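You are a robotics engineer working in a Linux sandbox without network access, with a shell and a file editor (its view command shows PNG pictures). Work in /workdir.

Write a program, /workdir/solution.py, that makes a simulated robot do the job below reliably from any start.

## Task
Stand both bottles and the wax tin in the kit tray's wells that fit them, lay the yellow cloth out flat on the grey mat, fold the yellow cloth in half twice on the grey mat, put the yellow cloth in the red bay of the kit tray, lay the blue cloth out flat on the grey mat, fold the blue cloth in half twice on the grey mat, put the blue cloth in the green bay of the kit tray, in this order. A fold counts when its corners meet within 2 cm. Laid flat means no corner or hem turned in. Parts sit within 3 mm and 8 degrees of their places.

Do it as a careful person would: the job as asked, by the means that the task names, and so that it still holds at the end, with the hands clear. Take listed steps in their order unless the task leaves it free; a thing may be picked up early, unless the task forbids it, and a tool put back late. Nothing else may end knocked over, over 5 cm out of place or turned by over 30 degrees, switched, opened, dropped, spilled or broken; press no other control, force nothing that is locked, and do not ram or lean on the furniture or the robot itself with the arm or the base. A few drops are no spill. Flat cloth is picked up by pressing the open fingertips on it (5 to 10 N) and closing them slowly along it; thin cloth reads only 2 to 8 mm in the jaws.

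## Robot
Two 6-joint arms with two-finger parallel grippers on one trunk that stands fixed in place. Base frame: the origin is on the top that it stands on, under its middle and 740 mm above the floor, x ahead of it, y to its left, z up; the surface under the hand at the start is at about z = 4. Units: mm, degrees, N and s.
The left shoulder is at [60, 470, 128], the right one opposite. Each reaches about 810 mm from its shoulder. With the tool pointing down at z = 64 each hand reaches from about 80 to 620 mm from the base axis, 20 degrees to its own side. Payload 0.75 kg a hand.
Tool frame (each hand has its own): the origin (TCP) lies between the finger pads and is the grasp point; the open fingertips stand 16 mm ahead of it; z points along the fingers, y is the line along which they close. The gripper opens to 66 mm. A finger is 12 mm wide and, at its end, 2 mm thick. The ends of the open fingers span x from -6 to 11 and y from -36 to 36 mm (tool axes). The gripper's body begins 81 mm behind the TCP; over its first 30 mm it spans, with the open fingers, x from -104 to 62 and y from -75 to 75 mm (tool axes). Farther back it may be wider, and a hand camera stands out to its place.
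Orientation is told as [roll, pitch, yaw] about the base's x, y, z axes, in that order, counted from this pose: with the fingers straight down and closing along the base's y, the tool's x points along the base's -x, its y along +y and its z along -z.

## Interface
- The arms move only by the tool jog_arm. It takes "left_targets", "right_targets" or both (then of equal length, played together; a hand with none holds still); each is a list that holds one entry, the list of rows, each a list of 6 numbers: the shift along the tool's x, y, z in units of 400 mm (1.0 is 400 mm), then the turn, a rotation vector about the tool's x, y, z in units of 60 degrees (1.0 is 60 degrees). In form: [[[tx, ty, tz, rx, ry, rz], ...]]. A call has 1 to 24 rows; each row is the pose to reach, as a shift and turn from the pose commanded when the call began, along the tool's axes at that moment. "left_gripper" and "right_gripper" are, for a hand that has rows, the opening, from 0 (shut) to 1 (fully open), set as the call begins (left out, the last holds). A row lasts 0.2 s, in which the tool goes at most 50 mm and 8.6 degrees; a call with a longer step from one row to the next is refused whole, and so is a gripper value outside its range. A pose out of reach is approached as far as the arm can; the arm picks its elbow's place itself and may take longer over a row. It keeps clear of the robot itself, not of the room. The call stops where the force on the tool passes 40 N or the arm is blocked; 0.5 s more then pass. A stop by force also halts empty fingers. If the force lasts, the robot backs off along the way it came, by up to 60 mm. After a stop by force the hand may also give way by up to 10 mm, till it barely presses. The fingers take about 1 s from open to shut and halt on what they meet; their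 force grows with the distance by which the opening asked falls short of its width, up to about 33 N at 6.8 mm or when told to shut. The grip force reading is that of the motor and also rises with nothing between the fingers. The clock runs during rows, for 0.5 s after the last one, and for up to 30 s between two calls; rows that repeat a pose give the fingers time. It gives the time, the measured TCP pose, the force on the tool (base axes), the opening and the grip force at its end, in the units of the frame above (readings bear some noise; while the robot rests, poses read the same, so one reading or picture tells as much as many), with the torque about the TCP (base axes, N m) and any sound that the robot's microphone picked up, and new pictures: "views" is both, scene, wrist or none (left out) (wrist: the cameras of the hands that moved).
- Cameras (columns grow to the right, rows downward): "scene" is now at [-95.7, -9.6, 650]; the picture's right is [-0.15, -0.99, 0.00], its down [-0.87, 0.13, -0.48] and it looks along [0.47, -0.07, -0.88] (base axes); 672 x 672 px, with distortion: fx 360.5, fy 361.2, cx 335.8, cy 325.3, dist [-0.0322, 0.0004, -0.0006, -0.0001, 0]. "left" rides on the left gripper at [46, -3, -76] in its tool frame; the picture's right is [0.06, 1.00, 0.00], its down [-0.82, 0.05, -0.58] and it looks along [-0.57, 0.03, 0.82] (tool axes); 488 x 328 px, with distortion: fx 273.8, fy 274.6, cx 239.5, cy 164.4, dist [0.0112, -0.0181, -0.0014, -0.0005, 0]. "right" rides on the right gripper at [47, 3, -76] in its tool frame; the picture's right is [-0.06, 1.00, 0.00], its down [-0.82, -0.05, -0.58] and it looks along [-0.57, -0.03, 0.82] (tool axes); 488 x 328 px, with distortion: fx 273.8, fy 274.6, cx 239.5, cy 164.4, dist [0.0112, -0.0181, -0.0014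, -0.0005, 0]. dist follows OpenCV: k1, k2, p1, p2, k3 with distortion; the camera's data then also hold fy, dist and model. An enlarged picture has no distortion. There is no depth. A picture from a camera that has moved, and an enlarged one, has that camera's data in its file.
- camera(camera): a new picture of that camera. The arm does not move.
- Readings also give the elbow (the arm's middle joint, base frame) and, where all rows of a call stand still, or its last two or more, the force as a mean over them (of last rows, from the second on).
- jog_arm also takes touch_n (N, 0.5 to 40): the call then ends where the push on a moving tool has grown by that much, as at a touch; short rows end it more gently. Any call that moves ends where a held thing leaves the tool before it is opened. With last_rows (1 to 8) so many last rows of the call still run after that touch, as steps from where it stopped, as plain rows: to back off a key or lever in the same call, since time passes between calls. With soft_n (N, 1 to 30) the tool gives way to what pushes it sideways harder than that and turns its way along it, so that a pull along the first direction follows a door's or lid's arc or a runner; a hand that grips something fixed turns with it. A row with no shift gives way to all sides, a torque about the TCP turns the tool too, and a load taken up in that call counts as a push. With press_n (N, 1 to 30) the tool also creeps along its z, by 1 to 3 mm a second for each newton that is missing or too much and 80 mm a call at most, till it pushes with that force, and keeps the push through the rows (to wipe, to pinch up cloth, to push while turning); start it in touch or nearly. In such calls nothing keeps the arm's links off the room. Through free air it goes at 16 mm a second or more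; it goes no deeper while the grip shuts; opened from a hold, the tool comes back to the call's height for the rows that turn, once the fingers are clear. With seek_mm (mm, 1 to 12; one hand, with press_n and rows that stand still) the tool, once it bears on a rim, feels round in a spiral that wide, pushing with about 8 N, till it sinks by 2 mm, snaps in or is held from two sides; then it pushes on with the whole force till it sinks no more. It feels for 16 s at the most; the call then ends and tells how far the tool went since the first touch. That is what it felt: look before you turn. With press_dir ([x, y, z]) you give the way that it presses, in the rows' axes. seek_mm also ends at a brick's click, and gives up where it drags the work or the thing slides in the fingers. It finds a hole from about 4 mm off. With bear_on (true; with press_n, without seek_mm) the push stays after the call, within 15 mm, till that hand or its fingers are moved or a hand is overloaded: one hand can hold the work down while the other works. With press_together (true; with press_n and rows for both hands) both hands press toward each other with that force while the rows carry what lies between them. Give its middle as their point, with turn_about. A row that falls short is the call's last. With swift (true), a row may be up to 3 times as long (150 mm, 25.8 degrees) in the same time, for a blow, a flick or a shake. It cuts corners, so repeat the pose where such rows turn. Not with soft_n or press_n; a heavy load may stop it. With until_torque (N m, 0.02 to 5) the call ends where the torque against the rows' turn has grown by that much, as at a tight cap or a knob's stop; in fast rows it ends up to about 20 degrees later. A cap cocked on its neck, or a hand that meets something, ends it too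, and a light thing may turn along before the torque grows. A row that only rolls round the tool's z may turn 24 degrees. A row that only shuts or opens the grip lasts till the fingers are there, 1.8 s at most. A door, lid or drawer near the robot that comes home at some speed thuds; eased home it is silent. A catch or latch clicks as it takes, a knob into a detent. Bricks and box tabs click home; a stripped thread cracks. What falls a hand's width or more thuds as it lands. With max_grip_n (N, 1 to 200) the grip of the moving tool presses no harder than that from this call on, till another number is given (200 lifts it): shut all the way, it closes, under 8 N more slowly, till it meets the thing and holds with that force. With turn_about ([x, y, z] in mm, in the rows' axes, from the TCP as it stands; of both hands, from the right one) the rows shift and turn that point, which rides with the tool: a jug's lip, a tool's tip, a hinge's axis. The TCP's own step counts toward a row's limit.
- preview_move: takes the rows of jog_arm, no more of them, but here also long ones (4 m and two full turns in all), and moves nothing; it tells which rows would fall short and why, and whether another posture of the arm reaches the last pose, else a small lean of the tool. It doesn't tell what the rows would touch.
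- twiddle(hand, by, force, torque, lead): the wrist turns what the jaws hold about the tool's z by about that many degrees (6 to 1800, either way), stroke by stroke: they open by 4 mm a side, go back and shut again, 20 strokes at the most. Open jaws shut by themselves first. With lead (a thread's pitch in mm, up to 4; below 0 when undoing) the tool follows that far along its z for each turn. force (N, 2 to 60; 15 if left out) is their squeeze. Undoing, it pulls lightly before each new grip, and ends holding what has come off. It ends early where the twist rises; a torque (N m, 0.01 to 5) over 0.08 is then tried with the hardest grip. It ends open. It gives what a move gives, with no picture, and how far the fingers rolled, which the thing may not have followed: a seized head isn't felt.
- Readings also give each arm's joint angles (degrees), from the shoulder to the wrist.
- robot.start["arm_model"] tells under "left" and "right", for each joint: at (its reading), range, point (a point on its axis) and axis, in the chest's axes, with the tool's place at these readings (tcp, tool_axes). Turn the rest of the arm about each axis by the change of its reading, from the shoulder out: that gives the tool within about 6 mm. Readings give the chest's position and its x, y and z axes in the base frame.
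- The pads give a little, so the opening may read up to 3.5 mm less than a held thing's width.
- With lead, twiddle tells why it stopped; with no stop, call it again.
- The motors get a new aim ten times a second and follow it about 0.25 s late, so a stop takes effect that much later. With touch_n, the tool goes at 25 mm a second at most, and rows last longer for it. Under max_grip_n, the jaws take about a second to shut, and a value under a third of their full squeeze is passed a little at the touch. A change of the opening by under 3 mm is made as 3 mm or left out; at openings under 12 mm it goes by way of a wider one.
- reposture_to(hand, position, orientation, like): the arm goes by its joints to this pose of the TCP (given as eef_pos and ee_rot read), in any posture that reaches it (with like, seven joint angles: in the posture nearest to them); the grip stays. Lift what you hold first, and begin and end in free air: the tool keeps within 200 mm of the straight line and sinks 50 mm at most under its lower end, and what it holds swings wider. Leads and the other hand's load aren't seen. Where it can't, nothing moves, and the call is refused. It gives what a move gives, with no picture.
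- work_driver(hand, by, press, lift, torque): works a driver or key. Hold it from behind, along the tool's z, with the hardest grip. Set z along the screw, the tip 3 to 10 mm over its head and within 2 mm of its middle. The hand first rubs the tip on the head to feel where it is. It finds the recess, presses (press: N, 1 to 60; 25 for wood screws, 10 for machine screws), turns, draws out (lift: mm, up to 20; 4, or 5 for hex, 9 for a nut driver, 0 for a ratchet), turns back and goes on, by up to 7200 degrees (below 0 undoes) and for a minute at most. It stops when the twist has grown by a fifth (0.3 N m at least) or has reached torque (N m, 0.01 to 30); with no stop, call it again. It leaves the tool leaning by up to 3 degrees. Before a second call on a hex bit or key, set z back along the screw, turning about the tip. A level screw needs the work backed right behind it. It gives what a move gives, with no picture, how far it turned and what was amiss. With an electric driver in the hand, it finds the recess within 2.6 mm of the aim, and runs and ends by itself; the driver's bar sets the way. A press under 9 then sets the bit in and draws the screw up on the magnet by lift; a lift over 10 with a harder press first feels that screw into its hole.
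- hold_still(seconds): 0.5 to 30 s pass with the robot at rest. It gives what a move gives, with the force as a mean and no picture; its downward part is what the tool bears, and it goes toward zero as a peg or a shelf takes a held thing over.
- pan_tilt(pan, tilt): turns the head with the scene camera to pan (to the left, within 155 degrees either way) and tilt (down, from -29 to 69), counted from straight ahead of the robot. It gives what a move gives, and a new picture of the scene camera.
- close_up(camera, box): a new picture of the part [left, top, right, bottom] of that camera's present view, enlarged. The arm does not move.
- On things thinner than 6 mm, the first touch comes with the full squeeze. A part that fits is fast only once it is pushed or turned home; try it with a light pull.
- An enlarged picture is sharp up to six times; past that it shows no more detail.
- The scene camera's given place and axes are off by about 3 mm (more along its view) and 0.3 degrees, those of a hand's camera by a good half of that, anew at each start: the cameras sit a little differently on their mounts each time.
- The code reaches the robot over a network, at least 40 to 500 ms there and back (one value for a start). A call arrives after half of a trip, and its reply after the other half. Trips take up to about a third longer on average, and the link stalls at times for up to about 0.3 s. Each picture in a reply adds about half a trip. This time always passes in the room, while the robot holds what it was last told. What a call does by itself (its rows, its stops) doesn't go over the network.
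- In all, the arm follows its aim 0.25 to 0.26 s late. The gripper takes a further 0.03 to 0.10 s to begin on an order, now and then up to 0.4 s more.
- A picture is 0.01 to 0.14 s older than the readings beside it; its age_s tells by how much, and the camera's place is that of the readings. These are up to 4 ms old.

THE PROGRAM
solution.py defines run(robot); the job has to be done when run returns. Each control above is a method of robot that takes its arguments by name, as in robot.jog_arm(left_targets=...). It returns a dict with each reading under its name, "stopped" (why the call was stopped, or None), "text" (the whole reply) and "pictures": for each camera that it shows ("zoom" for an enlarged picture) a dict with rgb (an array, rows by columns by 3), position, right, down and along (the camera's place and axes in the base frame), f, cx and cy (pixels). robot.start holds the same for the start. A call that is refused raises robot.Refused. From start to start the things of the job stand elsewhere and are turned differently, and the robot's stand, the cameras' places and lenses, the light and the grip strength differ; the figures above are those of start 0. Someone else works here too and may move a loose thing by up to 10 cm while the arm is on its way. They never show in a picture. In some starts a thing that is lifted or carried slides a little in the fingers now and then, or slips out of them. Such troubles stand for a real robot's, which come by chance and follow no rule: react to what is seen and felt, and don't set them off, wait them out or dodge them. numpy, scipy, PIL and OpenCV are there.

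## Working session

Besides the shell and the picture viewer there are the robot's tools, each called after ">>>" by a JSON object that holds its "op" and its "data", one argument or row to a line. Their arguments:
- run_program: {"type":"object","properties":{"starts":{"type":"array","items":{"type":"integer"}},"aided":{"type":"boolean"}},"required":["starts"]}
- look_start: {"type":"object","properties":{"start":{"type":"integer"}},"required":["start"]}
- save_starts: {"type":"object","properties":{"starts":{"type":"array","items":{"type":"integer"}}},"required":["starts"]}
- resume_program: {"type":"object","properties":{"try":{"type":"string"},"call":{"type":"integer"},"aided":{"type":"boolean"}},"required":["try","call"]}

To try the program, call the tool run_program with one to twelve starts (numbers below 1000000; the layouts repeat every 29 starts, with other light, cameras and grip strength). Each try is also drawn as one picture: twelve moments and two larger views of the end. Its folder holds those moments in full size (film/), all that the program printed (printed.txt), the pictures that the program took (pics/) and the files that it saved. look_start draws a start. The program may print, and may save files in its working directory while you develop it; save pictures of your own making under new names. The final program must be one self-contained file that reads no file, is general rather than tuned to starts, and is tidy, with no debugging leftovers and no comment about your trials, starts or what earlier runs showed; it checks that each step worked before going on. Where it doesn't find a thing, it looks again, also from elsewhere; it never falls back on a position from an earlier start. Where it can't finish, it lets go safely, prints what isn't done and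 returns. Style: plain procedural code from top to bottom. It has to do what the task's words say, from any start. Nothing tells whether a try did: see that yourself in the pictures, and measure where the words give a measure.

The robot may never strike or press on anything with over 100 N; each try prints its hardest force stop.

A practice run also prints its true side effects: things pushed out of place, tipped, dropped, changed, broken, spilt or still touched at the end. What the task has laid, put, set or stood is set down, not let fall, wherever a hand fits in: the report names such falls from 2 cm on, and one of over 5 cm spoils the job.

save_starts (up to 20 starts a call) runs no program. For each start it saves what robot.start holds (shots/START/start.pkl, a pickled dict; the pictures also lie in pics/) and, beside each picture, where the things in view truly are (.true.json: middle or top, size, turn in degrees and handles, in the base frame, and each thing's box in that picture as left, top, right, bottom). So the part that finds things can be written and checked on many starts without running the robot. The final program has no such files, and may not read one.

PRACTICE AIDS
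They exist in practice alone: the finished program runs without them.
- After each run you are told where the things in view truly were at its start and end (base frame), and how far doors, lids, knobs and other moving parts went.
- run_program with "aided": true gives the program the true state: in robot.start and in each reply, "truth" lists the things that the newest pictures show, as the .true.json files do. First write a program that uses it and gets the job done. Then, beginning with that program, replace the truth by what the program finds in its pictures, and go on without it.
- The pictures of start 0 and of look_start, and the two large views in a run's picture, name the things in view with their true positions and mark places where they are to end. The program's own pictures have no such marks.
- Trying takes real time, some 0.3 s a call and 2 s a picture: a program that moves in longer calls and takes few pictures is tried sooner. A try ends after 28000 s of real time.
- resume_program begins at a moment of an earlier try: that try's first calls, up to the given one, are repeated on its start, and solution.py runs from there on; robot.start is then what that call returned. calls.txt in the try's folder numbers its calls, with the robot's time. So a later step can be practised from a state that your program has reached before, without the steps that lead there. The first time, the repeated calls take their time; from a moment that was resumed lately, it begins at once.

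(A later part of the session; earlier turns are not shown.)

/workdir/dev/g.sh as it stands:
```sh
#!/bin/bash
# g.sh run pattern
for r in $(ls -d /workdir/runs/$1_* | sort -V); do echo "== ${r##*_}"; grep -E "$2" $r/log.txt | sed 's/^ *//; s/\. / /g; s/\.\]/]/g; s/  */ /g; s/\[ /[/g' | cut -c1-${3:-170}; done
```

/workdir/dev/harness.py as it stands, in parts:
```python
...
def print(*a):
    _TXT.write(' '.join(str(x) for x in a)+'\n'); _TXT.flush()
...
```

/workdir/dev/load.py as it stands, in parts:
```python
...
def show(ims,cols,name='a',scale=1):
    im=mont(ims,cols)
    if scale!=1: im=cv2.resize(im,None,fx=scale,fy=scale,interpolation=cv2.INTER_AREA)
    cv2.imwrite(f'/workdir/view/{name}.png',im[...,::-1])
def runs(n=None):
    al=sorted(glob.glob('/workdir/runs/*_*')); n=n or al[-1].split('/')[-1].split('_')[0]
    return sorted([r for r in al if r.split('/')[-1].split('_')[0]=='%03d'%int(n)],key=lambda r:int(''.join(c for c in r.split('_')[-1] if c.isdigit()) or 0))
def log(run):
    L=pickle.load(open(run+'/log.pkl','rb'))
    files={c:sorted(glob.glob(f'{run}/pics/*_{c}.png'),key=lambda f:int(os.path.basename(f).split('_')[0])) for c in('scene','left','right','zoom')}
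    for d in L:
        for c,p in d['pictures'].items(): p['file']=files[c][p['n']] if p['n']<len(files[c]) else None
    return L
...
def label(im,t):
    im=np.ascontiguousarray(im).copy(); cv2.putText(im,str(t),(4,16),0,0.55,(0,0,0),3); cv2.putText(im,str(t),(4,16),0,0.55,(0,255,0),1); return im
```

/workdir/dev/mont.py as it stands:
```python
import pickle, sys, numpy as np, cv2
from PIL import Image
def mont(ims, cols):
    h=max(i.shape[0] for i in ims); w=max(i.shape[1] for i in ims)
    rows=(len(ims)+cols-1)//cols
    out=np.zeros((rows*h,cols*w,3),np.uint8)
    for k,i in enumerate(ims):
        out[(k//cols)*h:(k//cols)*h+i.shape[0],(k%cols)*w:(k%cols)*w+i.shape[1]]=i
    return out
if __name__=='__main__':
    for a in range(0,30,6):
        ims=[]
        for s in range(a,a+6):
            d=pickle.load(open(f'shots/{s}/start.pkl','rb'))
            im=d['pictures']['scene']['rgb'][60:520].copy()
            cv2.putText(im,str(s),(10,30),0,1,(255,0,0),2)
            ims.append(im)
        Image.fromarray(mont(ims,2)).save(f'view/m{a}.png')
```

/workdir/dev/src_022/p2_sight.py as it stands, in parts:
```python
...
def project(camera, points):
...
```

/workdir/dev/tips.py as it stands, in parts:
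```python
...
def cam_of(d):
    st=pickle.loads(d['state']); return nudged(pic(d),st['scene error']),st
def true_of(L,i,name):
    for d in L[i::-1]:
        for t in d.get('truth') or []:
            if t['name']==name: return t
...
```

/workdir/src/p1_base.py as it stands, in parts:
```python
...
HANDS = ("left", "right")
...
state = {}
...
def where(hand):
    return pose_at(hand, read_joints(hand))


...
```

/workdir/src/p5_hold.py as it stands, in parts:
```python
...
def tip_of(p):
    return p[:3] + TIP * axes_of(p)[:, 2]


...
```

View /workdir/view/a.png

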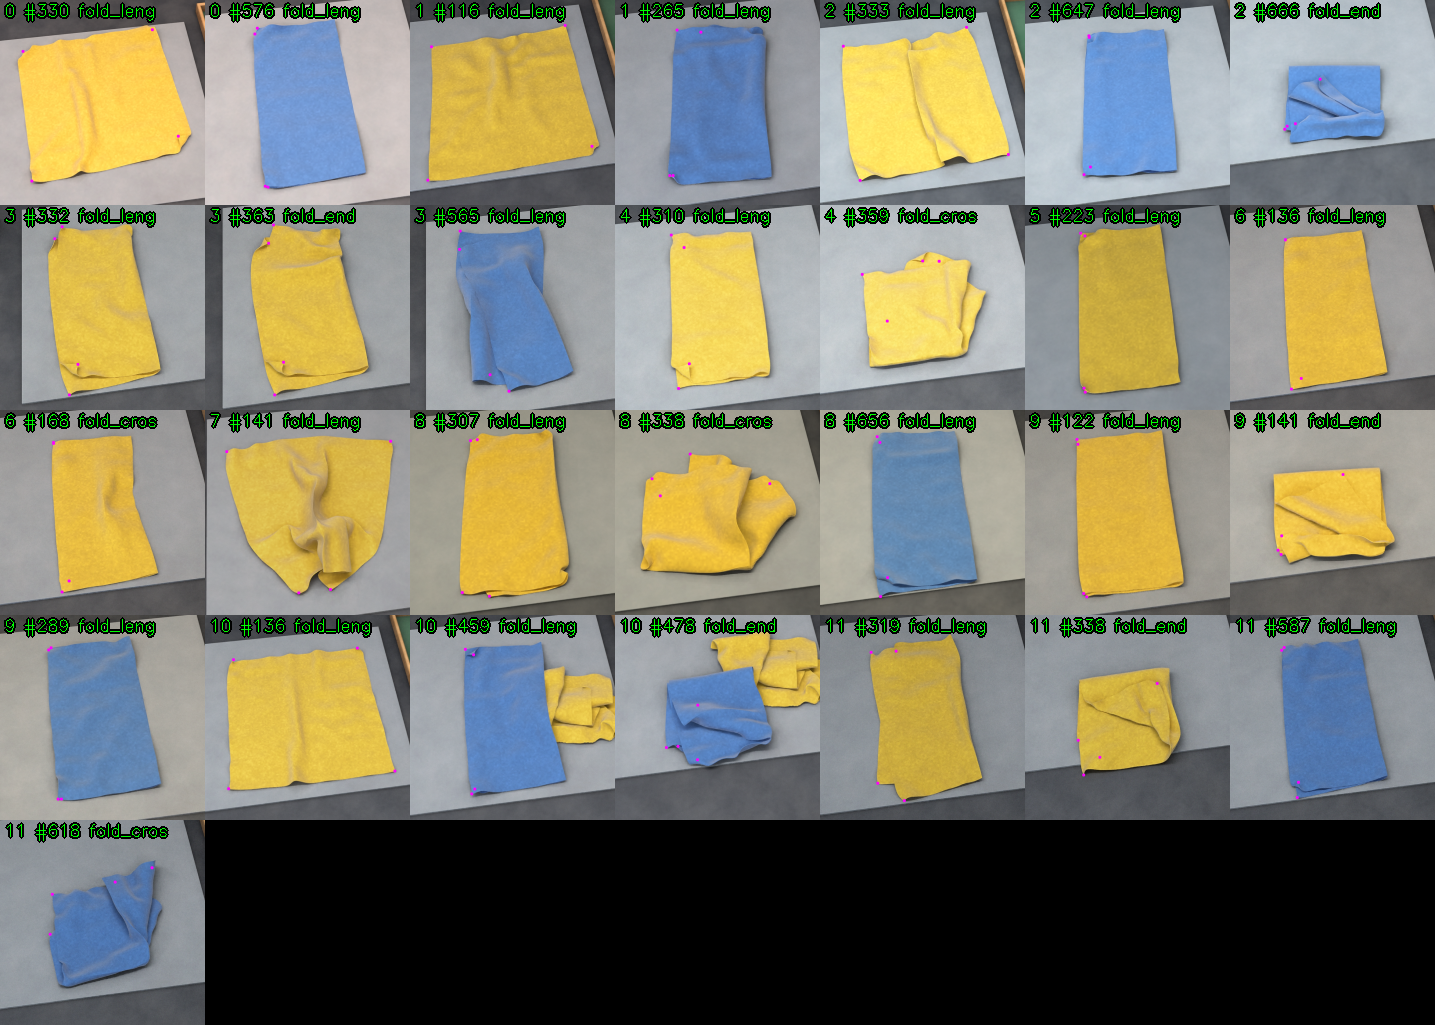

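```bash
cd /workdir; python - <<'EOF'
import sys; sys.path.insert(0,'/workdir/dev')
from load import *
import time
for n in (22,23):
  for r in runs(n):
    L=log(r); T=[d['time'] for d in L if 'time' in d][-1]
    print(r[-8:],len(L),time.strftime('%H:%M',time.gmtime(L[0]['wall'])),'%.0f min'%((L[-1]['wall']-L[0]['wall'])/60),'sim %.0f s'%T,'x%.1f'%((L[-1]['wall']-L[0]['wall'])/T),end=' | ')
  print()
EOF
tail -32 runs/023_start5/log.txt | sed 's/\. / /g; s/  */ /g' | cut -c1-230
```

```text
2_start0 501 03:59 43 min sim 992 s x2.6 | 2_start1 455 04:00 32 min sim 751 s x2.5 | 2_start2 372 04:00 27 min sim 689 s x2.3 | 2_start3 355 03:59 26 min sim 633 s x2.5 | 2_start4 539 04:00 39 min sim 929 s x2.5 | 2_start5 335 03:59 26 min sim 586 s x2.6 | 2_start6 476 03:59 35 min sim 831 s x2.5 | 2_start7 333 04:00 23 min sim 606 s x2.2 | 2_start8 461 03:59 35 min sim 841 s x2.5 | 2_start9 407 04:00 29 min sim 701 s x2.4 | _start10 417 04:00 28 min sim 711 s x2.4 | _start11 524 03:59 39 min sim 940 s x2.5 | 
3_start0 593 04:57 36 min sim 1188 s x1.8 | 3_start1 304 04:57 17 min sim 496 s x2.1 | 3_start2 700 04:57 40 min sim 1338 s x1.8 | 3_start3 590 04:57 34 min sim 1040 s x1.9 | 3_start4 694 04:57 36 min sim 1181 s x1.8 | 3_start5 240 04:57 15 min sim 431 s x2.0 | 3_start6 289 04:57 17 min sim 498 s x2.0 | 3_start7 429 04:57 24 min sim 809 s x1.8 | 3_start8 673 04:57 39 min sim 1199 s x2.0 | 3_start9 319 04:57 20 min sim 518 s x2.3 | _start10 512 04:57 33 min sim 899 s x2.2 | _start11 640 04:57 38 min sim 1111 s x2.0 | 
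 HOLD [('l', 1.6, [6.0, 4.0, -2.0]), ('r', 1.4, [7.0, 102.0, -4.0])] [18 5 20 65.]
#233 fold_over>set_down>descend>move t=422.5 w=4 |l n5 [219.8 51.4 76.1 86.1 14.5 -22 ] F[3.4, -19.1, -0.1] g1.6/32.9 |r n5 [222.3 -58.4 81.7 -89.8 17.1 24.7] F[2.7, 16.9, -1.0] g1.4/32.8
#234 fold_over>set_down>descend>move t=423.6 w=4 |l n8 [214 51.1 68.7 86.5 16.1 -23.5] F[2.4, -14.9, 2.5] g1.6/33.3 |r n8 [219.3 -58.6 80.2 -88.9 17 24.8] F[0.7, 12.6, 2.1] g1.4/32.9
#235 fold_end>fold_over>set_down>stay t=426.4 w=10 |l n2 [217 57.8 64 87.2 16.2 -22.4] F[0.9, -3.3, 1.5] g12.6/0.0 |r n2 [210.7 -54.1 80.8 -88.2 16.4 25.5] F[0.6, -0.5, 0.2] g13.4/0.0
#236 fold_over>set_down>glide>move t=427.3 w=2 |l n7 [215.1 58.9 62.5 87.4 16.5 -22.2] F[0.7, -3.2, 3.4] g12.6/0.0 |r n7 [210.7 -54.1 80.8 -88.2 16.4 25.5] F[0.6, -0.4, 0.7] g13.4/0.1
#237 fold_over>set_down>glide>move t=428.3 w=1 |l n8 [212.4 58.2 60.4 86.1 16.7 -22.8] F[0.2, -0.7, 3.9] g12.6/0.1 |r n8 [209.8 -54 80.5 -87.8 16.2 25.6] F[-0.4, 1.8, 4.2] g13.4/0.1
#238 fold_over>set_down>glide>move t=429.3 w=1 |l n9 [208 57.3 58.9 86.3 16.1 -23.1] F[0.5, -1.0, 4.2] g12.6/0.1 |r n9 [208.4 -55 76.1 -87.7 16 25.3] F[1.0, 1.6, 4.3] g13.4/0.0
#239 fold_over>set_down>rise>move t=430.8 w=1 |l n4 [208.4 58.6 113.3 86.2 15.5 -21.4] F[-0.6, -0.4, -6.0] g12.6/0.0 |r n4 [210 -60 131 -87.4 15.4 24 ] F[0.3, 0.2, -6.3] g13.4/0.0
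Traceback (most recent call last):
 File "solution.py", line 1727, in run
 try: _inner(_Spy(robot))
 ~~~~~~^^^^^^^^^^^^^
 File "solution.py", line 1678, in run
 try: do_cloth(colour,felt,k)
 ~~~~~~~~^^^^^^^^^^^^^^^
 File "solution.py", line 1668, in do_cloth
 fold_end(shape); shape=see_cloth(colour,5); note('raw',colour)
 ~~~~~~~~~^^^^^^^^^^
 File "solution.py", line 1064, in see_cloth
 park(*HANDS)
 ~~~~^^^^^^^^
 File "solution.py", line 272, in park
 travel({hand: rest_pose(hand) for hand in away})
 ~~~~~~^^^^^^^^^^^^^^^^^^^^^^^^^^^^^^^^^^^^^^^^^^
 File "solution.py", line 247, in travel
 paths = {hand: np.array([pose_at(hand, q) for q in np.linspace(*ends[hand], rows + 1)]) for hand in goals}
 ~~~~~~~~~~~^^^^^^^^^^^^^^^^^^^^^^^
numpy._core._exceptions._ArrayMemoryError: Unable to allocate 6.40 GiB for an array with shape (143253928, 6) and data type float64
```

```bash
cd /workdir; for r in $(ls -d runs/023_* | sort -V); do awk -v s=${r##*start} '/CASE/{c=$3" "$4" "$5" "$6} /FOLD2/{on=1; printf "\n%s %s: ",s,c} /STOW|GIVEUP|CASE|OWN (raw|two)/{on=0} on&&/PINCH/{sub(/ *PINCH/,""); printf "%s",$0}' $r/log.txt; done | tr -d "'" ; echo; echo; for r in $(ls -d runs/023_* | sort -V); do awk -v s=${r##*start} '/CASE/{c=$3" "$6} /FOLD1/{on=1; printf "\n%s %s: ",s,c} /FOLD2|GIVEUP|CASE/{on=0} on&&/PINCH/{sub(/ *PINCH/,""); printf "%s",$0}' $r/log.txt; done | tr -d "'"; cat dev/wr.py; python - <<'EOF'
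import sys; sys.path.insert(0,'/workdir/dev')
from load import *
print(np.array(log(runs(23)[0])[0]['arm_model']['left']['range']))
EOF
```

```text
0 blue second=O depth=19 width=34:  0 [(l, 0.7, 10), (r, 2.5, 6)]
1 blue second=M depth=19 width=34:  0 [(r, 1.7, 9)] 0 [(l, 0.0, 10)] 4 [(l, 0.0, 11)] 10 [(l, 1.0, 14)]
2 blue second=O depth=26 width=34:  0 [(l, 1.6, 13), (r, 7.8, 10)]
3 yellow second=O depth=26 width=24:  0 [(l, 0.0, 3), (r, 1.7, 8)] 4 [(l, 0.0, 7)] 10 [(l, 0.0, 9)]
3 blue second=M depth=26 width=34:  0 [(r, 1.9, 10)] 0 [(l, 2.1, 9)]
4 yellow second=M depth=19 width=34:  0 [(r, 0.0, 9)] 4 [(r, 0.0, 10)] 10 [(r, 1.7, 13)] 0 [(l, 1.7, 10)]
5 yellow second=O depth=19 width=34:  0 [(l, 1.6, 11), (r, 1.6, 5)]
6 yellow second=M depth=26 width=34:  0 [(r, 0.0, 8)] 4 [(r, 0.0, 11)] 10 [(r, 0.0, 14)]
8 yellow second=M depth=19 width=24:  0 [(r, 1.8, 10)] 0 [(l, 1.8, 13)]
8 blue second=O depth=19 width=34:  0 [(l, 1.8, 12), (r, 1.4, 8)]
9 yellow second=O depth=19 width=24:  0 [(l, 1.7, 10), (r, 3.4, 9)]
9 blue second=M depth=19 width=34:  0 [(r, 0.0, 8)] 4 [(r, 0.0, 11)] 10 [(r, 0.0, 3)]
10 blue second=O depth=26 width=34:  0 [(l, 1.6, 9), (r, 2.1, 9)]
11 yellow second=O depth=26 width=24:  0 [(l, 1.4, 7), (r, 1.8, 15)]
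11 blue second=M depth=26 width=34:  0 [(r, 1.8, 9)] 0 [(l, 1.8, 11)]


0 yellow width=24:  0 [(l, 0.0, 0), (r, 0.0, -1)] 4 [(l, 0.0, 0), (r, 1.1, 2)] 10 [(l, 0.0, 1)]
0 blue width=34:  0 [(l, 1.8, 0), (r, 2.2, 0)]
1 yellow width=24:  0 [(l, 5.4, 0), (r, 1.0, -2)]
1 blue width=34:  0 [(l, 1.7, 0), (r, 1.4, -1)]
2 yellow width=24:  0 [(l, 0.0, -1), (r, 0.0, -1)] 4 [(l, 0.0, 1), (r, 1.6, 2)] 10 [(l, 1.8, 1)]
2 blue width=34:  0 [(l, 1.6, 0), (r, 1.8, 0)]
3 yellow width=24:  0 [(l, 0.0, 1), (r, 4.0, 0)] 4 [(l, 0.0, -4)] 10 [(l, 6.3, 0)]
3 blue width=34:  0 [(l, 0.0, 0), (r, 3.1, -2)] 4 [(l, 0.0, 0)] 10 [(l, 1.9, 0)]
4 yellow width=34:  0 [(l, 1.7, 1), (r, 1.9, -3)]
4 blue width=24:  0 [(l, 4.0, 0), (r, 0.0, -2)] 4 [(r, 0.0, 5)] 10 [(r, 0.0, -3)]
5 yellow width=34:  0 [(l, 1.5, 0), (r, 1.6, 0)]
6 yellow width=34:  0 [(l, 1.9, -1), (r, 2.7, -3)]
6 blue width=24:  0 [(l, 8.8, 0), (r, 5.5, -2)]
7 yellow width=34:  0 [(l, 6.5, 0), (r, 4.3, -2)]
7 blue width=24:  0 [(l, 2.2, 0), (r, 1.6, 0)]
8 yellow width=24:  0 [(l, 0.0, 0), (r, 0.0, -2)] 4 [(l, 0.0, -1), (r, 0.0, 6)] 10 [(l, 1.8, 0), (r, 1.8, -3)]
8 blue width=34:  0 [(l, 1.8, -1), (r, 1.8, -3)]
9 yellow width=24:  0 [(l, 0.0, 1), (r, 0.0, -2)] 4 [(l, 0.0, -4), (r, 1.7, 3)] 10 [(l, 1.7, 0)]
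9 blue width=34:  0 [(l, 1.7, 0), (r, 1.7, 0)]
10 yellow width=24:  0 [(l, 0.0, 0), (r, 6.9, -2)] 4 [(l, 0.2, -3)] 10 [(l, 0.0, 0)]
10 blue width=34:  0 [(l, 1.6, 0), (r, 2.1, 0)]
11 yellow width=24:  0 [(l, 0.0, 0), (r, 0.0, -1)] 4 [(l, 0.0, 0), (r, 0.0, 6)] 10 [(l, 1.8, -1), (r, 1.8, -2)]
11 blue width=34:  0 [(l, 5.8, -1), (r, 1.8, 3)]import sys; sys.path.insert(0,'/workdir/dev')
from tips import *
# wr.py run fname cols starts: wrist pictures taken under fname
n,name,cols=sys.argv[1],sys.argv[2],int(sys.argv[3]); starts=sys.argv[4:]; ims=[]
for r in runs(n):
    s=r.split('start')[-1]
    if starts and s not in starts: continue
    for i,d in enumerate(log(r)):
        if name in d['stack']:
            for h in HANDS:
                if h in d['pictures']:
                    im=pic(d,h)['rgb'][90:300,140:350]; ims.append(label(cv2.resize(im,(240,240),interpolation=cv2.INTER_CUBIC),f"{s} #{i} {h[0]} {d[h+'_finger_gap']}"))
show(ims,cols)
[[-175.  175.]
 [-104.   70.]
 [   0.    0.]
 [   2.  178.]
 [-175.  175.]
 [-105.  126.]
 [-175.  175.]]
```

```bash
cd /workdir; dev/g.sh 023 'SEEN.*/.*/|PRESS|FOLD1|PAIR|CASE' 150 | sed 's/SEEN //; s/area //; s/yellow/y/; s/blue/b/; s/PAIR.*/PAIR/; s/second.*press=/ /; s/\[[0-9]* [0-9]* [0-9]* [0-9]*\] //; s/ top [0-9.]*//; s/PRESS (\(.\), \(.\)) /P\1\2/; s/left/l/; s/right/r/' | tr -d "'" | awk '/PAIR/{if(p)next;p=1;printf "LAY> ";next}/^P[0-9]/{printf "%s ",$0;next}{p=0;print}' | head -110
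```

```text
== start0
CASE 0 y  11
LAY> y 0.90 [4 14 8 12] rag 6 | 0.88 o88/0/7 U128/3/14 o111/1/1 o97/2/1
LAY> y 1.00 [3 17 7 3] rag 4 | 0.99 o94/1/7 U170/16/9 o115/1/1 o87/0/4
P01[l, r] y 1.02 [3 17 6 4] rag 4 | 1.0 o97/0/7 U174/15/11 o114/1/1 o93/1/4
LAY> y 1.01 [7 12 10 5] rag 6 | 0.98 o91/0/4 o108/0/12 o117/1/1 o74/2/5
P32[l, r] P01[r] y 1.02 [6 12 9 4] rag 4 | 1.0 o93/0/5 o107/0/15 m124/1/1 o89/1/3
LAY> y 0.99 [2 17 7 5] rag 4 | 0.97 o117/1/8 U155/4/19 o116/1/1 o99/1/5
P01[l, r] y 1.02 [3 17 6 4] rag 3 | 0.99 o111/1/2 U158/5/19 o115/1/1 o97/1/5
LAY> y 0.97 [17 5 7 5] rag 8 | 0.95 m122/1/8 U154/10/13 o109/1/1 o103/1/4
P01[l, r] y 1.00 [16 13 7 3] rag 7 | 0.98 m123/0/6 U146/8/17 o115/1/1 o101/1/3
LAY> y 0.98 [3 22 5 12] rag 8 | 0.97 m122/1/13 U173/15/10 X171/1/1 m138/1/7
P32[l] P01[l, r] y 1.01 [4 20 4 17] rag 4 | 0.98 o116/1/5 U171/15/9 X157/1/1 X156/1/1
FOLD1
y 0.96 [5 20 4 15] rag 5 | 0.93 m118/1/9 U173/14/10 X133/6/1 m120/1/5
CASE 0 b  11
LAY> b 0.98 [16 6 2 10] rag 3 | 0.97 U159/5/10 U153/1/12 o95/1/3 X144/2/1
P32[l] P01[l, r] b 1.00 [15 9 1 6] rag 4 | 0.98 U162/4/10 U155/0/11 o94/1/3 m132/1/1
LAY> b 1.00 [10 19 5 11] rag 2 | 0.98 U162/3/13 X167/1/8 m134/1/1 X168/1/1
P32[l] P01[l, r] b 1.02 [9 19 5 9] rag 2 | 1.0 U160/0/11 X159/0/8 m134/1/1 X167/2/1
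LAY> b 1.02 [5 11 11 9] rag 4 | 0.99 o113/0/1 X161/5/7 U142/1/13 m123/2/9
P32[l, r] P01[r] b 1.03 [5 11 3 6] rag 3 | 0.99 o114/1/1 X160/4/7 o107/2/10 U130/1/9
FOLD1
== start1
CASE 1 y  11
LAY> y 1.01 [4 12 1 3] rag 2 | 0.98 o109/1/6 X158/6/8 o84/1/13 o110/1/1
P01[l, r] y 1.02 [3 11 0 2] rag 2 | 0.99 o111/2/6 X160/6/8 o84/1/13 o110/1/1
FOLD1
y 0.99 [5 12 0 1] rag 4 | 0.95 o106/2/5 X159/6/8 o83/0/13 o112/2/1
CASE 1 b  11
LAY> b 0.91 [4 6 4 5] rag 10 | 0.9 o94/2/1 o106/1/1 o56/2/13 o111/3/2
LAY> b 1.00 [9 1 12 5] rag 3 | 0.97 U140/3/9 o85/2/1 U154/3/10 m121/1/14
P32[l, r] P01[l] b 1.01 [10 1 5 3] rag 4 | 0.98 U144/2/9 o83/1/1 U135/0/12 o95/2/6
b 0.98 [10 2 6 4] rag 9 | 0.96 U142/1/9 o81/1/1 U134/0/12 o97/1/3
FOLD1
== start2
CASE 2 y  11
LAY> y 0.98 [3 3 6 6] rag 9 | 0.95 o104/0/1 o97/1/1 o75/1/17 m137/1/1
P32[l, r] y 0.99 [3 3 3 4] rag 11 | 0.95 o104/0/1 o99/0/1 o79/1/15 m134/1/1
LAY> y 1.01 [14 3 6 4] rag 4 | 0.99 U136/1/15 o90/0/1 U129/1/10 o111/1/11
P32[l, r] P01[l] y 1.02 [16 2 6 0] rag 2 | 1.0 U137/3/18 o94/1/5 m122/1/10 o101/1/8
LAY> y 1.01 [3 23 1 8] rag 12 | 0.98 o95/1/6 U168/1/12 o83/1/15 m134/1/1
P01[l, r] y 1.02 [2 23 1 8] rag 12 | 0.98 o91/0/1 U167/0/12 o86/1/15 m127/1/1
LAY> y 1.01 [4 14 7 17] rag 5 | 0.98 o105/1/1 U147/1/9 o95/1/14 U172/6/12
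P32[l, r] P01[r] y 1.02 [4 13 4 5] rag 2 | 0.99 o109/0/1 U154/2/10 o90/0/11 o110/1/16
LAY> y 0.99 [8 7 17 7] rag 7 | 0.96 o99/0/1 o107/1/1 U135/1/17 o111/0/17
P32[l, r] y 1.01 [8 7 3 4] rag 7 | 0.98 o99/0/1 o105/1/1 o88/1/13 o99/1/10
FOLD1
y 0.90 [10 5 5 6] rag 12 | 0.87 o95/0/1 o105/0/1 o87/0/12 o99/1/10
CASE 2 b  11
LAY> b 0.99 [9 27 1 12] rag 19 | 0.97 U143/1/11 U173/5/12 o86/1/6 X165/4/1
P32[l] P01[l, r] b 0.99 [8 27 1 13] rag 19 | 0.98 U146/0/10 U172/6/12 o82/1/6 X152/1/1
LAY> b 1.01 [18 6 14 5] rag 7 | 0.98 U165/1/18 o91/1/4 U130/1/9 X141/1/1
P32[r] P01[l, r] b 1.01 [18 4 10 5] rag 7 | 0.98 U168/3/18 o90/1/1 o98/1/6 X145/1/1
LAY> b 1.01 [6 8 22 10] rag 17 | 0.99 o95/1/1 U138/0/9 o94/2/15 o118/2/14
P32[l, r] b 1.01 [6 7 20 6] rag 17 | 0.99 o95/1/1 U138/0/9 o92/1/11 o94/3/9
LAY> b 1.00 [7 19 5 10] rag 11 | 0.98 o100/0/1 X155/1/8 X152/1/1 o93/1/15
P32[l, r] P01[r] b 1.02 [6 15 3 3] rag 5 | 1.0 o102/0/1 U151/2/9 X142/1/1 o96/2/11
LAY> b 1.01 [5 17 3 11] rag 7 | 0.98 m126/0/7 o112/1/8 o86/2/12 o117/1/2
FOLD1
== start3
CASE 3 y  11
LAY> y 0.96 [6 35 1 1] rag 26 | 0.94 o117/0/9 X179/30/2 o80/1/8 o110/1/1
P01[l, r] y 0.98 [4 32 1 0] rag 24 | 0.96 o114/1/4 X171/31/1 o87/1/3 o109/2/1
LAY> y 1.00 [17 3 3 1] rag 3 | 0.99 U169/6/16 o98/0/5 o90/1/1 o110/1/1
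P01[l, r] y 1.00 [17 4 4 1] rag 4 | 0.97 U170/7/16 o91/0/1 o92/1/1 o111/1/1
LAY> y 1.01 [7 14 3 8] rag 5 | 0.99 U159/2/14 U151/3/14 o93/1/1 m119/1/1
P01[l, r] y 1.01 [6 16 3 6] rag 4 | 0.96 U153/2/10 U148/2/14 o93/1/1 o108/1/1
LAY> y 0.97 [2 19 10 16] rag 12 | 0.94 o106/1/4 U171/7/17 m126/1/1 X142/1/5
P32[l, r] P01[r] y 1.01 [1 19 5 11] rag 3 | 0.98 o103/1/1 U172/6/17 o117/1/1 X143/1/1
LAY> y 1.01 [17 13 8 1] rag 5 | 0.97 X163/14/8 U173/1/13 o116/1/1 o101/1/10
P01[l, r] y 1.01 [17 11 10 0] rag 7 | 1.0 U164/13/11 U147/0/10 X139/1/1 o98/1/11
FOLD1
CASE 3 b  11
LAY> b 0.99 [17 21 1 4] rag 10 | 0.97 U166/5/15 U171/5/17 o98/1/1 o102/1/8
P01[l, r] b 0.99 [14 21 1 4] rag 8 | 0.99 U161/2/15 U168/5/17 o93/1/1 o99/1/8
LAY> b 1.00 [26 10 13 9] rag 19 | 0.98 U169/2/10 U156/1/10 X162/5/1 X149/1/1
P32[r] P01[l, r] b 1.01 [5 10 4 8] rag 3 | 0.99 o87/0/1 U150/0/10 o107/2/1 m138/1/1
FOLD1
== start4
CASE 4 y  11
LAY> y 1.01 [16 4 6 0] rag 3 | 0.99 U171/14/13 o89/1/1 X147/1/1 o76/2/7
P01[l, r] y 1.00 [15 5 7 1] rag 3 | 0.98 U175/11/15 o93/1/1 X158/3/1 o75/1/7
LAY> y 1.01 [2 15 1 7] rag 9 | 0.98 o88/1/1 X146/5/7 o88/1/3 o117/1/1
P01[l, r] y 1.01 [4 15 2 5] rag 6 | 0.99 o88/0/1 X149/5/7 o83/1/3 o111/2/1
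LAY> y 1.01 [16 5 13 1] rag 3 | 0.98 U169/16/9 o93/1/1 X158/5/1 o81/1/6
P32[r] P01[l, r] y 1.01 [15 5 10 1] rag 4 | 0.98 U175/12/15 o97/1/1 X163/6/1 o81/1/6
LAY> y 1.01 [3 18 3 7] rag 6 | 0.98 o85/0/2 U171/7/14 o90/1/3 o111/2/1
P01[l, r] y 1.01 [4 19 3 5] rag 6 | 0.99 o93/0/1 U176/9/13 o94/1/3 o97/1/1
LAY> y 1.01 [15 4 12 2] rag 4 | 0.97 X169/17/8 o94/1/2 X170/2/1 o84/1/4
FOLD1
CASE 4 b  11
LAY> b 0.87 [37 23 3 12] rag 29 | 0.86 X178/26/1 U170/15/14 o97/1/1 o100/1/1
LAY> b 0.99 [21 3 8 9] rag 6 | 0.97 U170/13/14 o88/1/2 o3/2/1 X141/1/1
P01[l, r] b 1.00 [18 3 14 8] rag 6 | 0.98 U173/10/13 o88/1/1 X165/7/1 X139/1/1
LAY> b 1.00 [9 21 5 9] rag 5 | 0.98 U152/0/11 U165/1/18 m122/1/15 X156/3/2
P32[l, r] P01[l, r] b 1.02 [7 22 2 6] rag 7 | 0.99 U147/0/10 U173/1/22 o86/1/10 m129/1/1
LAY> b 1.01 [17 5 14 5] rag 5 | 0.98 U177/6/16 o87/2/5 X162/7/1 X141/1/1
P32[r] P01[l, r] b 1.01 [17 3 4 6] rag 4 | 0.99 U174/7/16 o87/1/2 o103/2/1 X139/1/1
LAY> b 1.01 [9 10 9 11] rag 3 | 0.98 o116/1/1 U133/1/11 o100/1/17 U128/3/11
P32[l, r] P01[l, r] b 1.01 [6 10 3 8] rag 3 | 0.99 o112/1/1 U134/1/11 o109/1/18 o95/1/13
b 0.99 [6 11 4 7] rag 3 | 0.96 o113/1/1 U133/1/11 o105/1/18 U142/0/11
FOLD1
== start5
CASE 5 y  11
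LAY> y 0.88 [6 3 6 10] rag 15 | 0.87 o85/1/9 U157/4/13 o111/0/1 o96/1/1
LAY> y 0.98 [8 14 6 8] rag 3 | 0.97 U152/1/12 U152/6/9 o114/0/1 o110/1/10
P01[l, r] y 1.01 [9 13 5 7] rag 2 | 0.99 U153/0/13 U158/7/9 o115/0/1 o117/1/10
LAY> y 1.00 [22 13 8 7] rag 12 | 0.99 U161/0/10 U123/6/15 X158/0/1 X143/1/1
P01[l, r] y 1.01 [18 11 8 7] rag 8 | 0.99 U141/1/9 m124/4/14 X171/1/1 X142/1/1
```

```bash
cd /workdir; cat > dev/pr.py <<'EOF'
import sys; sys.path.insert(0,'/workdir/dev')
from tips import *
# pr.py run starts: corner crops before and after each press
ims=[]
for r in runs(sys.argv[1]):
    s=r.split('start')[-1]
    if s not in sys.argv[2:]: continue
    L=log(r); zs=[i for i,d in enumerate(L) if 'zoom' in d['pictures'] and 'see_cloth' in d['stack']]
    for a,b in zip(zs,zs[1:]):
        P=[d for d in L[a:b] if 'press_flat' in d['stack'] and 'press' in d['stack']]
        if not P: continue
        d=P[-1]; state.update(pickle.loads(d['state'])); state['reply']=d
        for h in HANDS:
            if h+'_targets' not in d['args']: continue
            t=tip_of(where(h)); row=[]
            for i in (a,b):
                cam,st=cam_of(L[i]); tr=true_of(L,i,st['colour']+' cloth'); c=np.array(tr['own_corners'])+st['shift']; c=c[np.argmin(np.linalg.norm(c-t,axis=1))]
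                u=project(cam,t); M=np.array([[2.2,0,60-2.2*u[0]+25],[0,2.2,60-2.2*u[1]+25]]); im=cv2.warpAffine(cam['rgb'],M,(170,170),flags=cv2.INTER_CUBIC)
                cv2.circle(im,(85,85),3,(255,0,0),-1); v=M@np.r_[project(cam,c),1]; cv2.circle(im,tuple(int(x) for x in v),3,(255,0,255),-1)
                row.append(label(im,f'{s} {h[0]} z{c[2]-4:.0f}'))
            ims.append(np.hstack(row))
show(ims[:24],4)
EOF
python dev/pr.py 023 0 3 4
```

```text
(no output)
```

View /workdir/view/a.png

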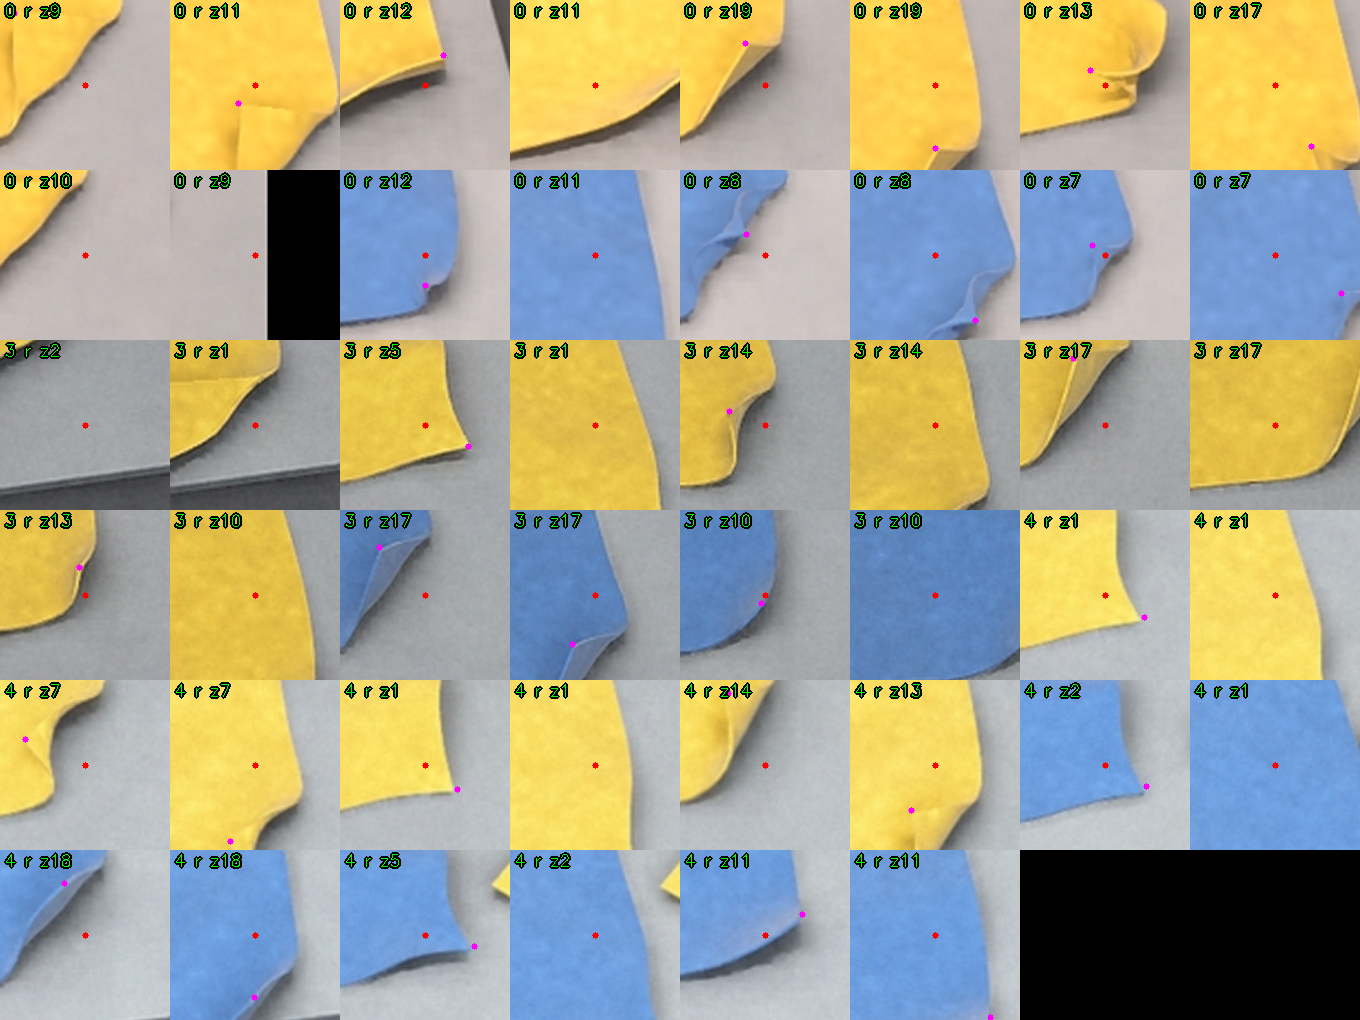

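```bash
cd /workdir; python - <<'EOF'
import sys; sys.path.insert(0,'/workdir/dev')
from tips import *
np.set_printoptions(linewidth=200,suppress=True,precision=0)
for r in runs(23)[:5]:
    s=r.split('start')[-1]
    L=log(r); zs=[i for i,d in enumerate(L) if 'zoom' in d['pictures'] and 'see_cloth' in d['stack']]
    for a,b in list(zip(zs,zs[1:]))[:9]:
        P=[d for d in L[a:b] if 'press_flat' in d['stack']]
        if not P: continue
        st=pickle.loads(P[-1]['state']); state.update(st)
        c=[np.array(true_of(L,i,st['colour']+' cloth')['own_corners'])+st['shift'] for i in (a,b)]
        out=[]
        for d in P[-9:-1]:
            state['reply']=d; out.append(tip_of(where('right')).round().astype(int).tolist())
        j=np.argmin(np.linalg.norm(c[0]-out[-1],axis=1))
        print(s,a,c[0][j],'moved',(c[1]-c[0])[np.roll(np.arange(4),-j)].astype(int).tolist(),'tip',out[2:5],out[-1])
EOF
```

```text
0 79 [ 262. -127.   13.] moved [[-22, -6, 2], [-21, -1, 0], [-20, -3, 0], [-22, 3, 0]] tip [[249, -139, 6], [249, -139, 6], [249, -139, 6]] [242, -143, 52]
0 124 [ 242. -162.   16.] moved [[-3, -25, -1], [-7, -24, 1], [-7, -16, -2], [2, -18, 0]] tip [[258, -138, 13], [241, -160, 6], [241, -159, 6]] [241, -160, 6]
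0 178 [ 249. -140.   23.] moved [[-23, 1, 0], [-24, -3, 0], [-14, -4, 0], [-20, 4, -6]] tip [[249, -146, 6], [249, -146, 5], [249, -146, 5]] [244, -151, 52]
0 222 [ 241. -126.   17.] moved [[-20, -6, 4], [-19, 5, -2], [-18, 0, -1], [-13, 2, 0]] tip [[243, -131, 6], [243, -131, 6], [243, -131, 6]] [238, -134, 52]
1 78 [ 272. -131.   12.] moved [[-24, -2, 0], [-21, -3, 0], [-19, -3, 0], [-22, 1, 0]] tip [[272, -136, 5], [272, -136, 5], [272, -136, 5]] [265, -139, 51]
1 199 [ 245. -136.    5.] moved [[-6, 9, 0], [-15, 14, 0], [1, 18, -8], [-2, 8, 2]] tip [[243, -440, 247], [243, -440, 247], [243, -441, 247]] [243, -441, 247]
2 79 [ 504. -127.   21.] moved [[4, -2, -2], [7, -1, 0], [0, 0, 0], [1, 0, 0]] tip [[491, -131, 9], [493, -129, 6], [493, -129, 6]] [491, -132, 41]
2 123 [ 243. -137.    5.] moved [[-11, 13, 0], [-7, 15, 3], [-2, 17, -3], [-11, 11, 0]] tip [[240, -441, 248], [239, -441, 248], [239, -441, 248]] [239, -441, 248]
2 177 [ 279. -132.   16.] moved [[-24, -4, 0], [-22, -3, 0], [-22, -2, 0], [-23, 0, -5]] tip [[276, -142, 5], [276, -142, 5], [276, -142, 5]] [270, -146, 50]
2 223 [ 253. -119.   13.] moved [[-13, -13, 1], [-13, -12, 0], [-1, 1, 4], [-9, -14, -3]] tip [[271, -102, 14], [256, -121, 6], [256, -121, 5]] [256, -121, 5]
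3 78 [ 279. -135.    6.] moved [[-20, 5, -1], [-18, 10, -1], [-18, 12, 0], [-19, 11, -5]] tip [[239, -169, 6], [238, -170, 6], [238, -170, 6]] [229, -175, 54]
3 122 [ 270. -171.    9.] moved [[-27, -2, -4], [-22, -1, 0], [-25, -3, 0], [-25, 1, 0]] tip [[278, -164, 6], [278, -164, 6], [278, -164, 6]] [273, -169, 53]
3 167 [ 277. -167.   18.] moved [[-27, -2, 0], [-27, -6, 0], [-24, -3, 0], [-23, 0, -4]] tip [[279, -177, 6], [280, -176, 6], [280, -176, 6]] [275, -179, 55]
3 213 [ 271. -133.   21.] moved [[-4, -24, 0], [-13, -23, 1], [7, -6, -4], [0, -17, 0]] tip [[281, -121, 13], [263, -139, 6], [263, -139, 6]] [263, -139, 6]
4 101 [ 273. -152.    5.] moved [[-28, 0, 0], [-24, 2, 2], [-23, -4, 0], [-28, 0, 0]] tip [[279, -144, 5], [279, -145, 5], [279, -145, 5]] [274, -152, 52]
4 145 [ 276. -136.   11.] moved [[-24, -2, 0], [-21, 0, 0], [-21, 2, 0], [-20, 1, 0]] tip [[271, -148, 5], [271, -148, 5], [271, -148, 5]] [263, -149, 52]
4 189 [ 263. -148.    5.] moved [[-25, 2, 0], [-25, 7, 6], [-21, 2, 0], [-21, 2, 0]] tip [[269, -143, 6], [269, -142, 5], [269, -142, 5]] [266, -148, 51]
```

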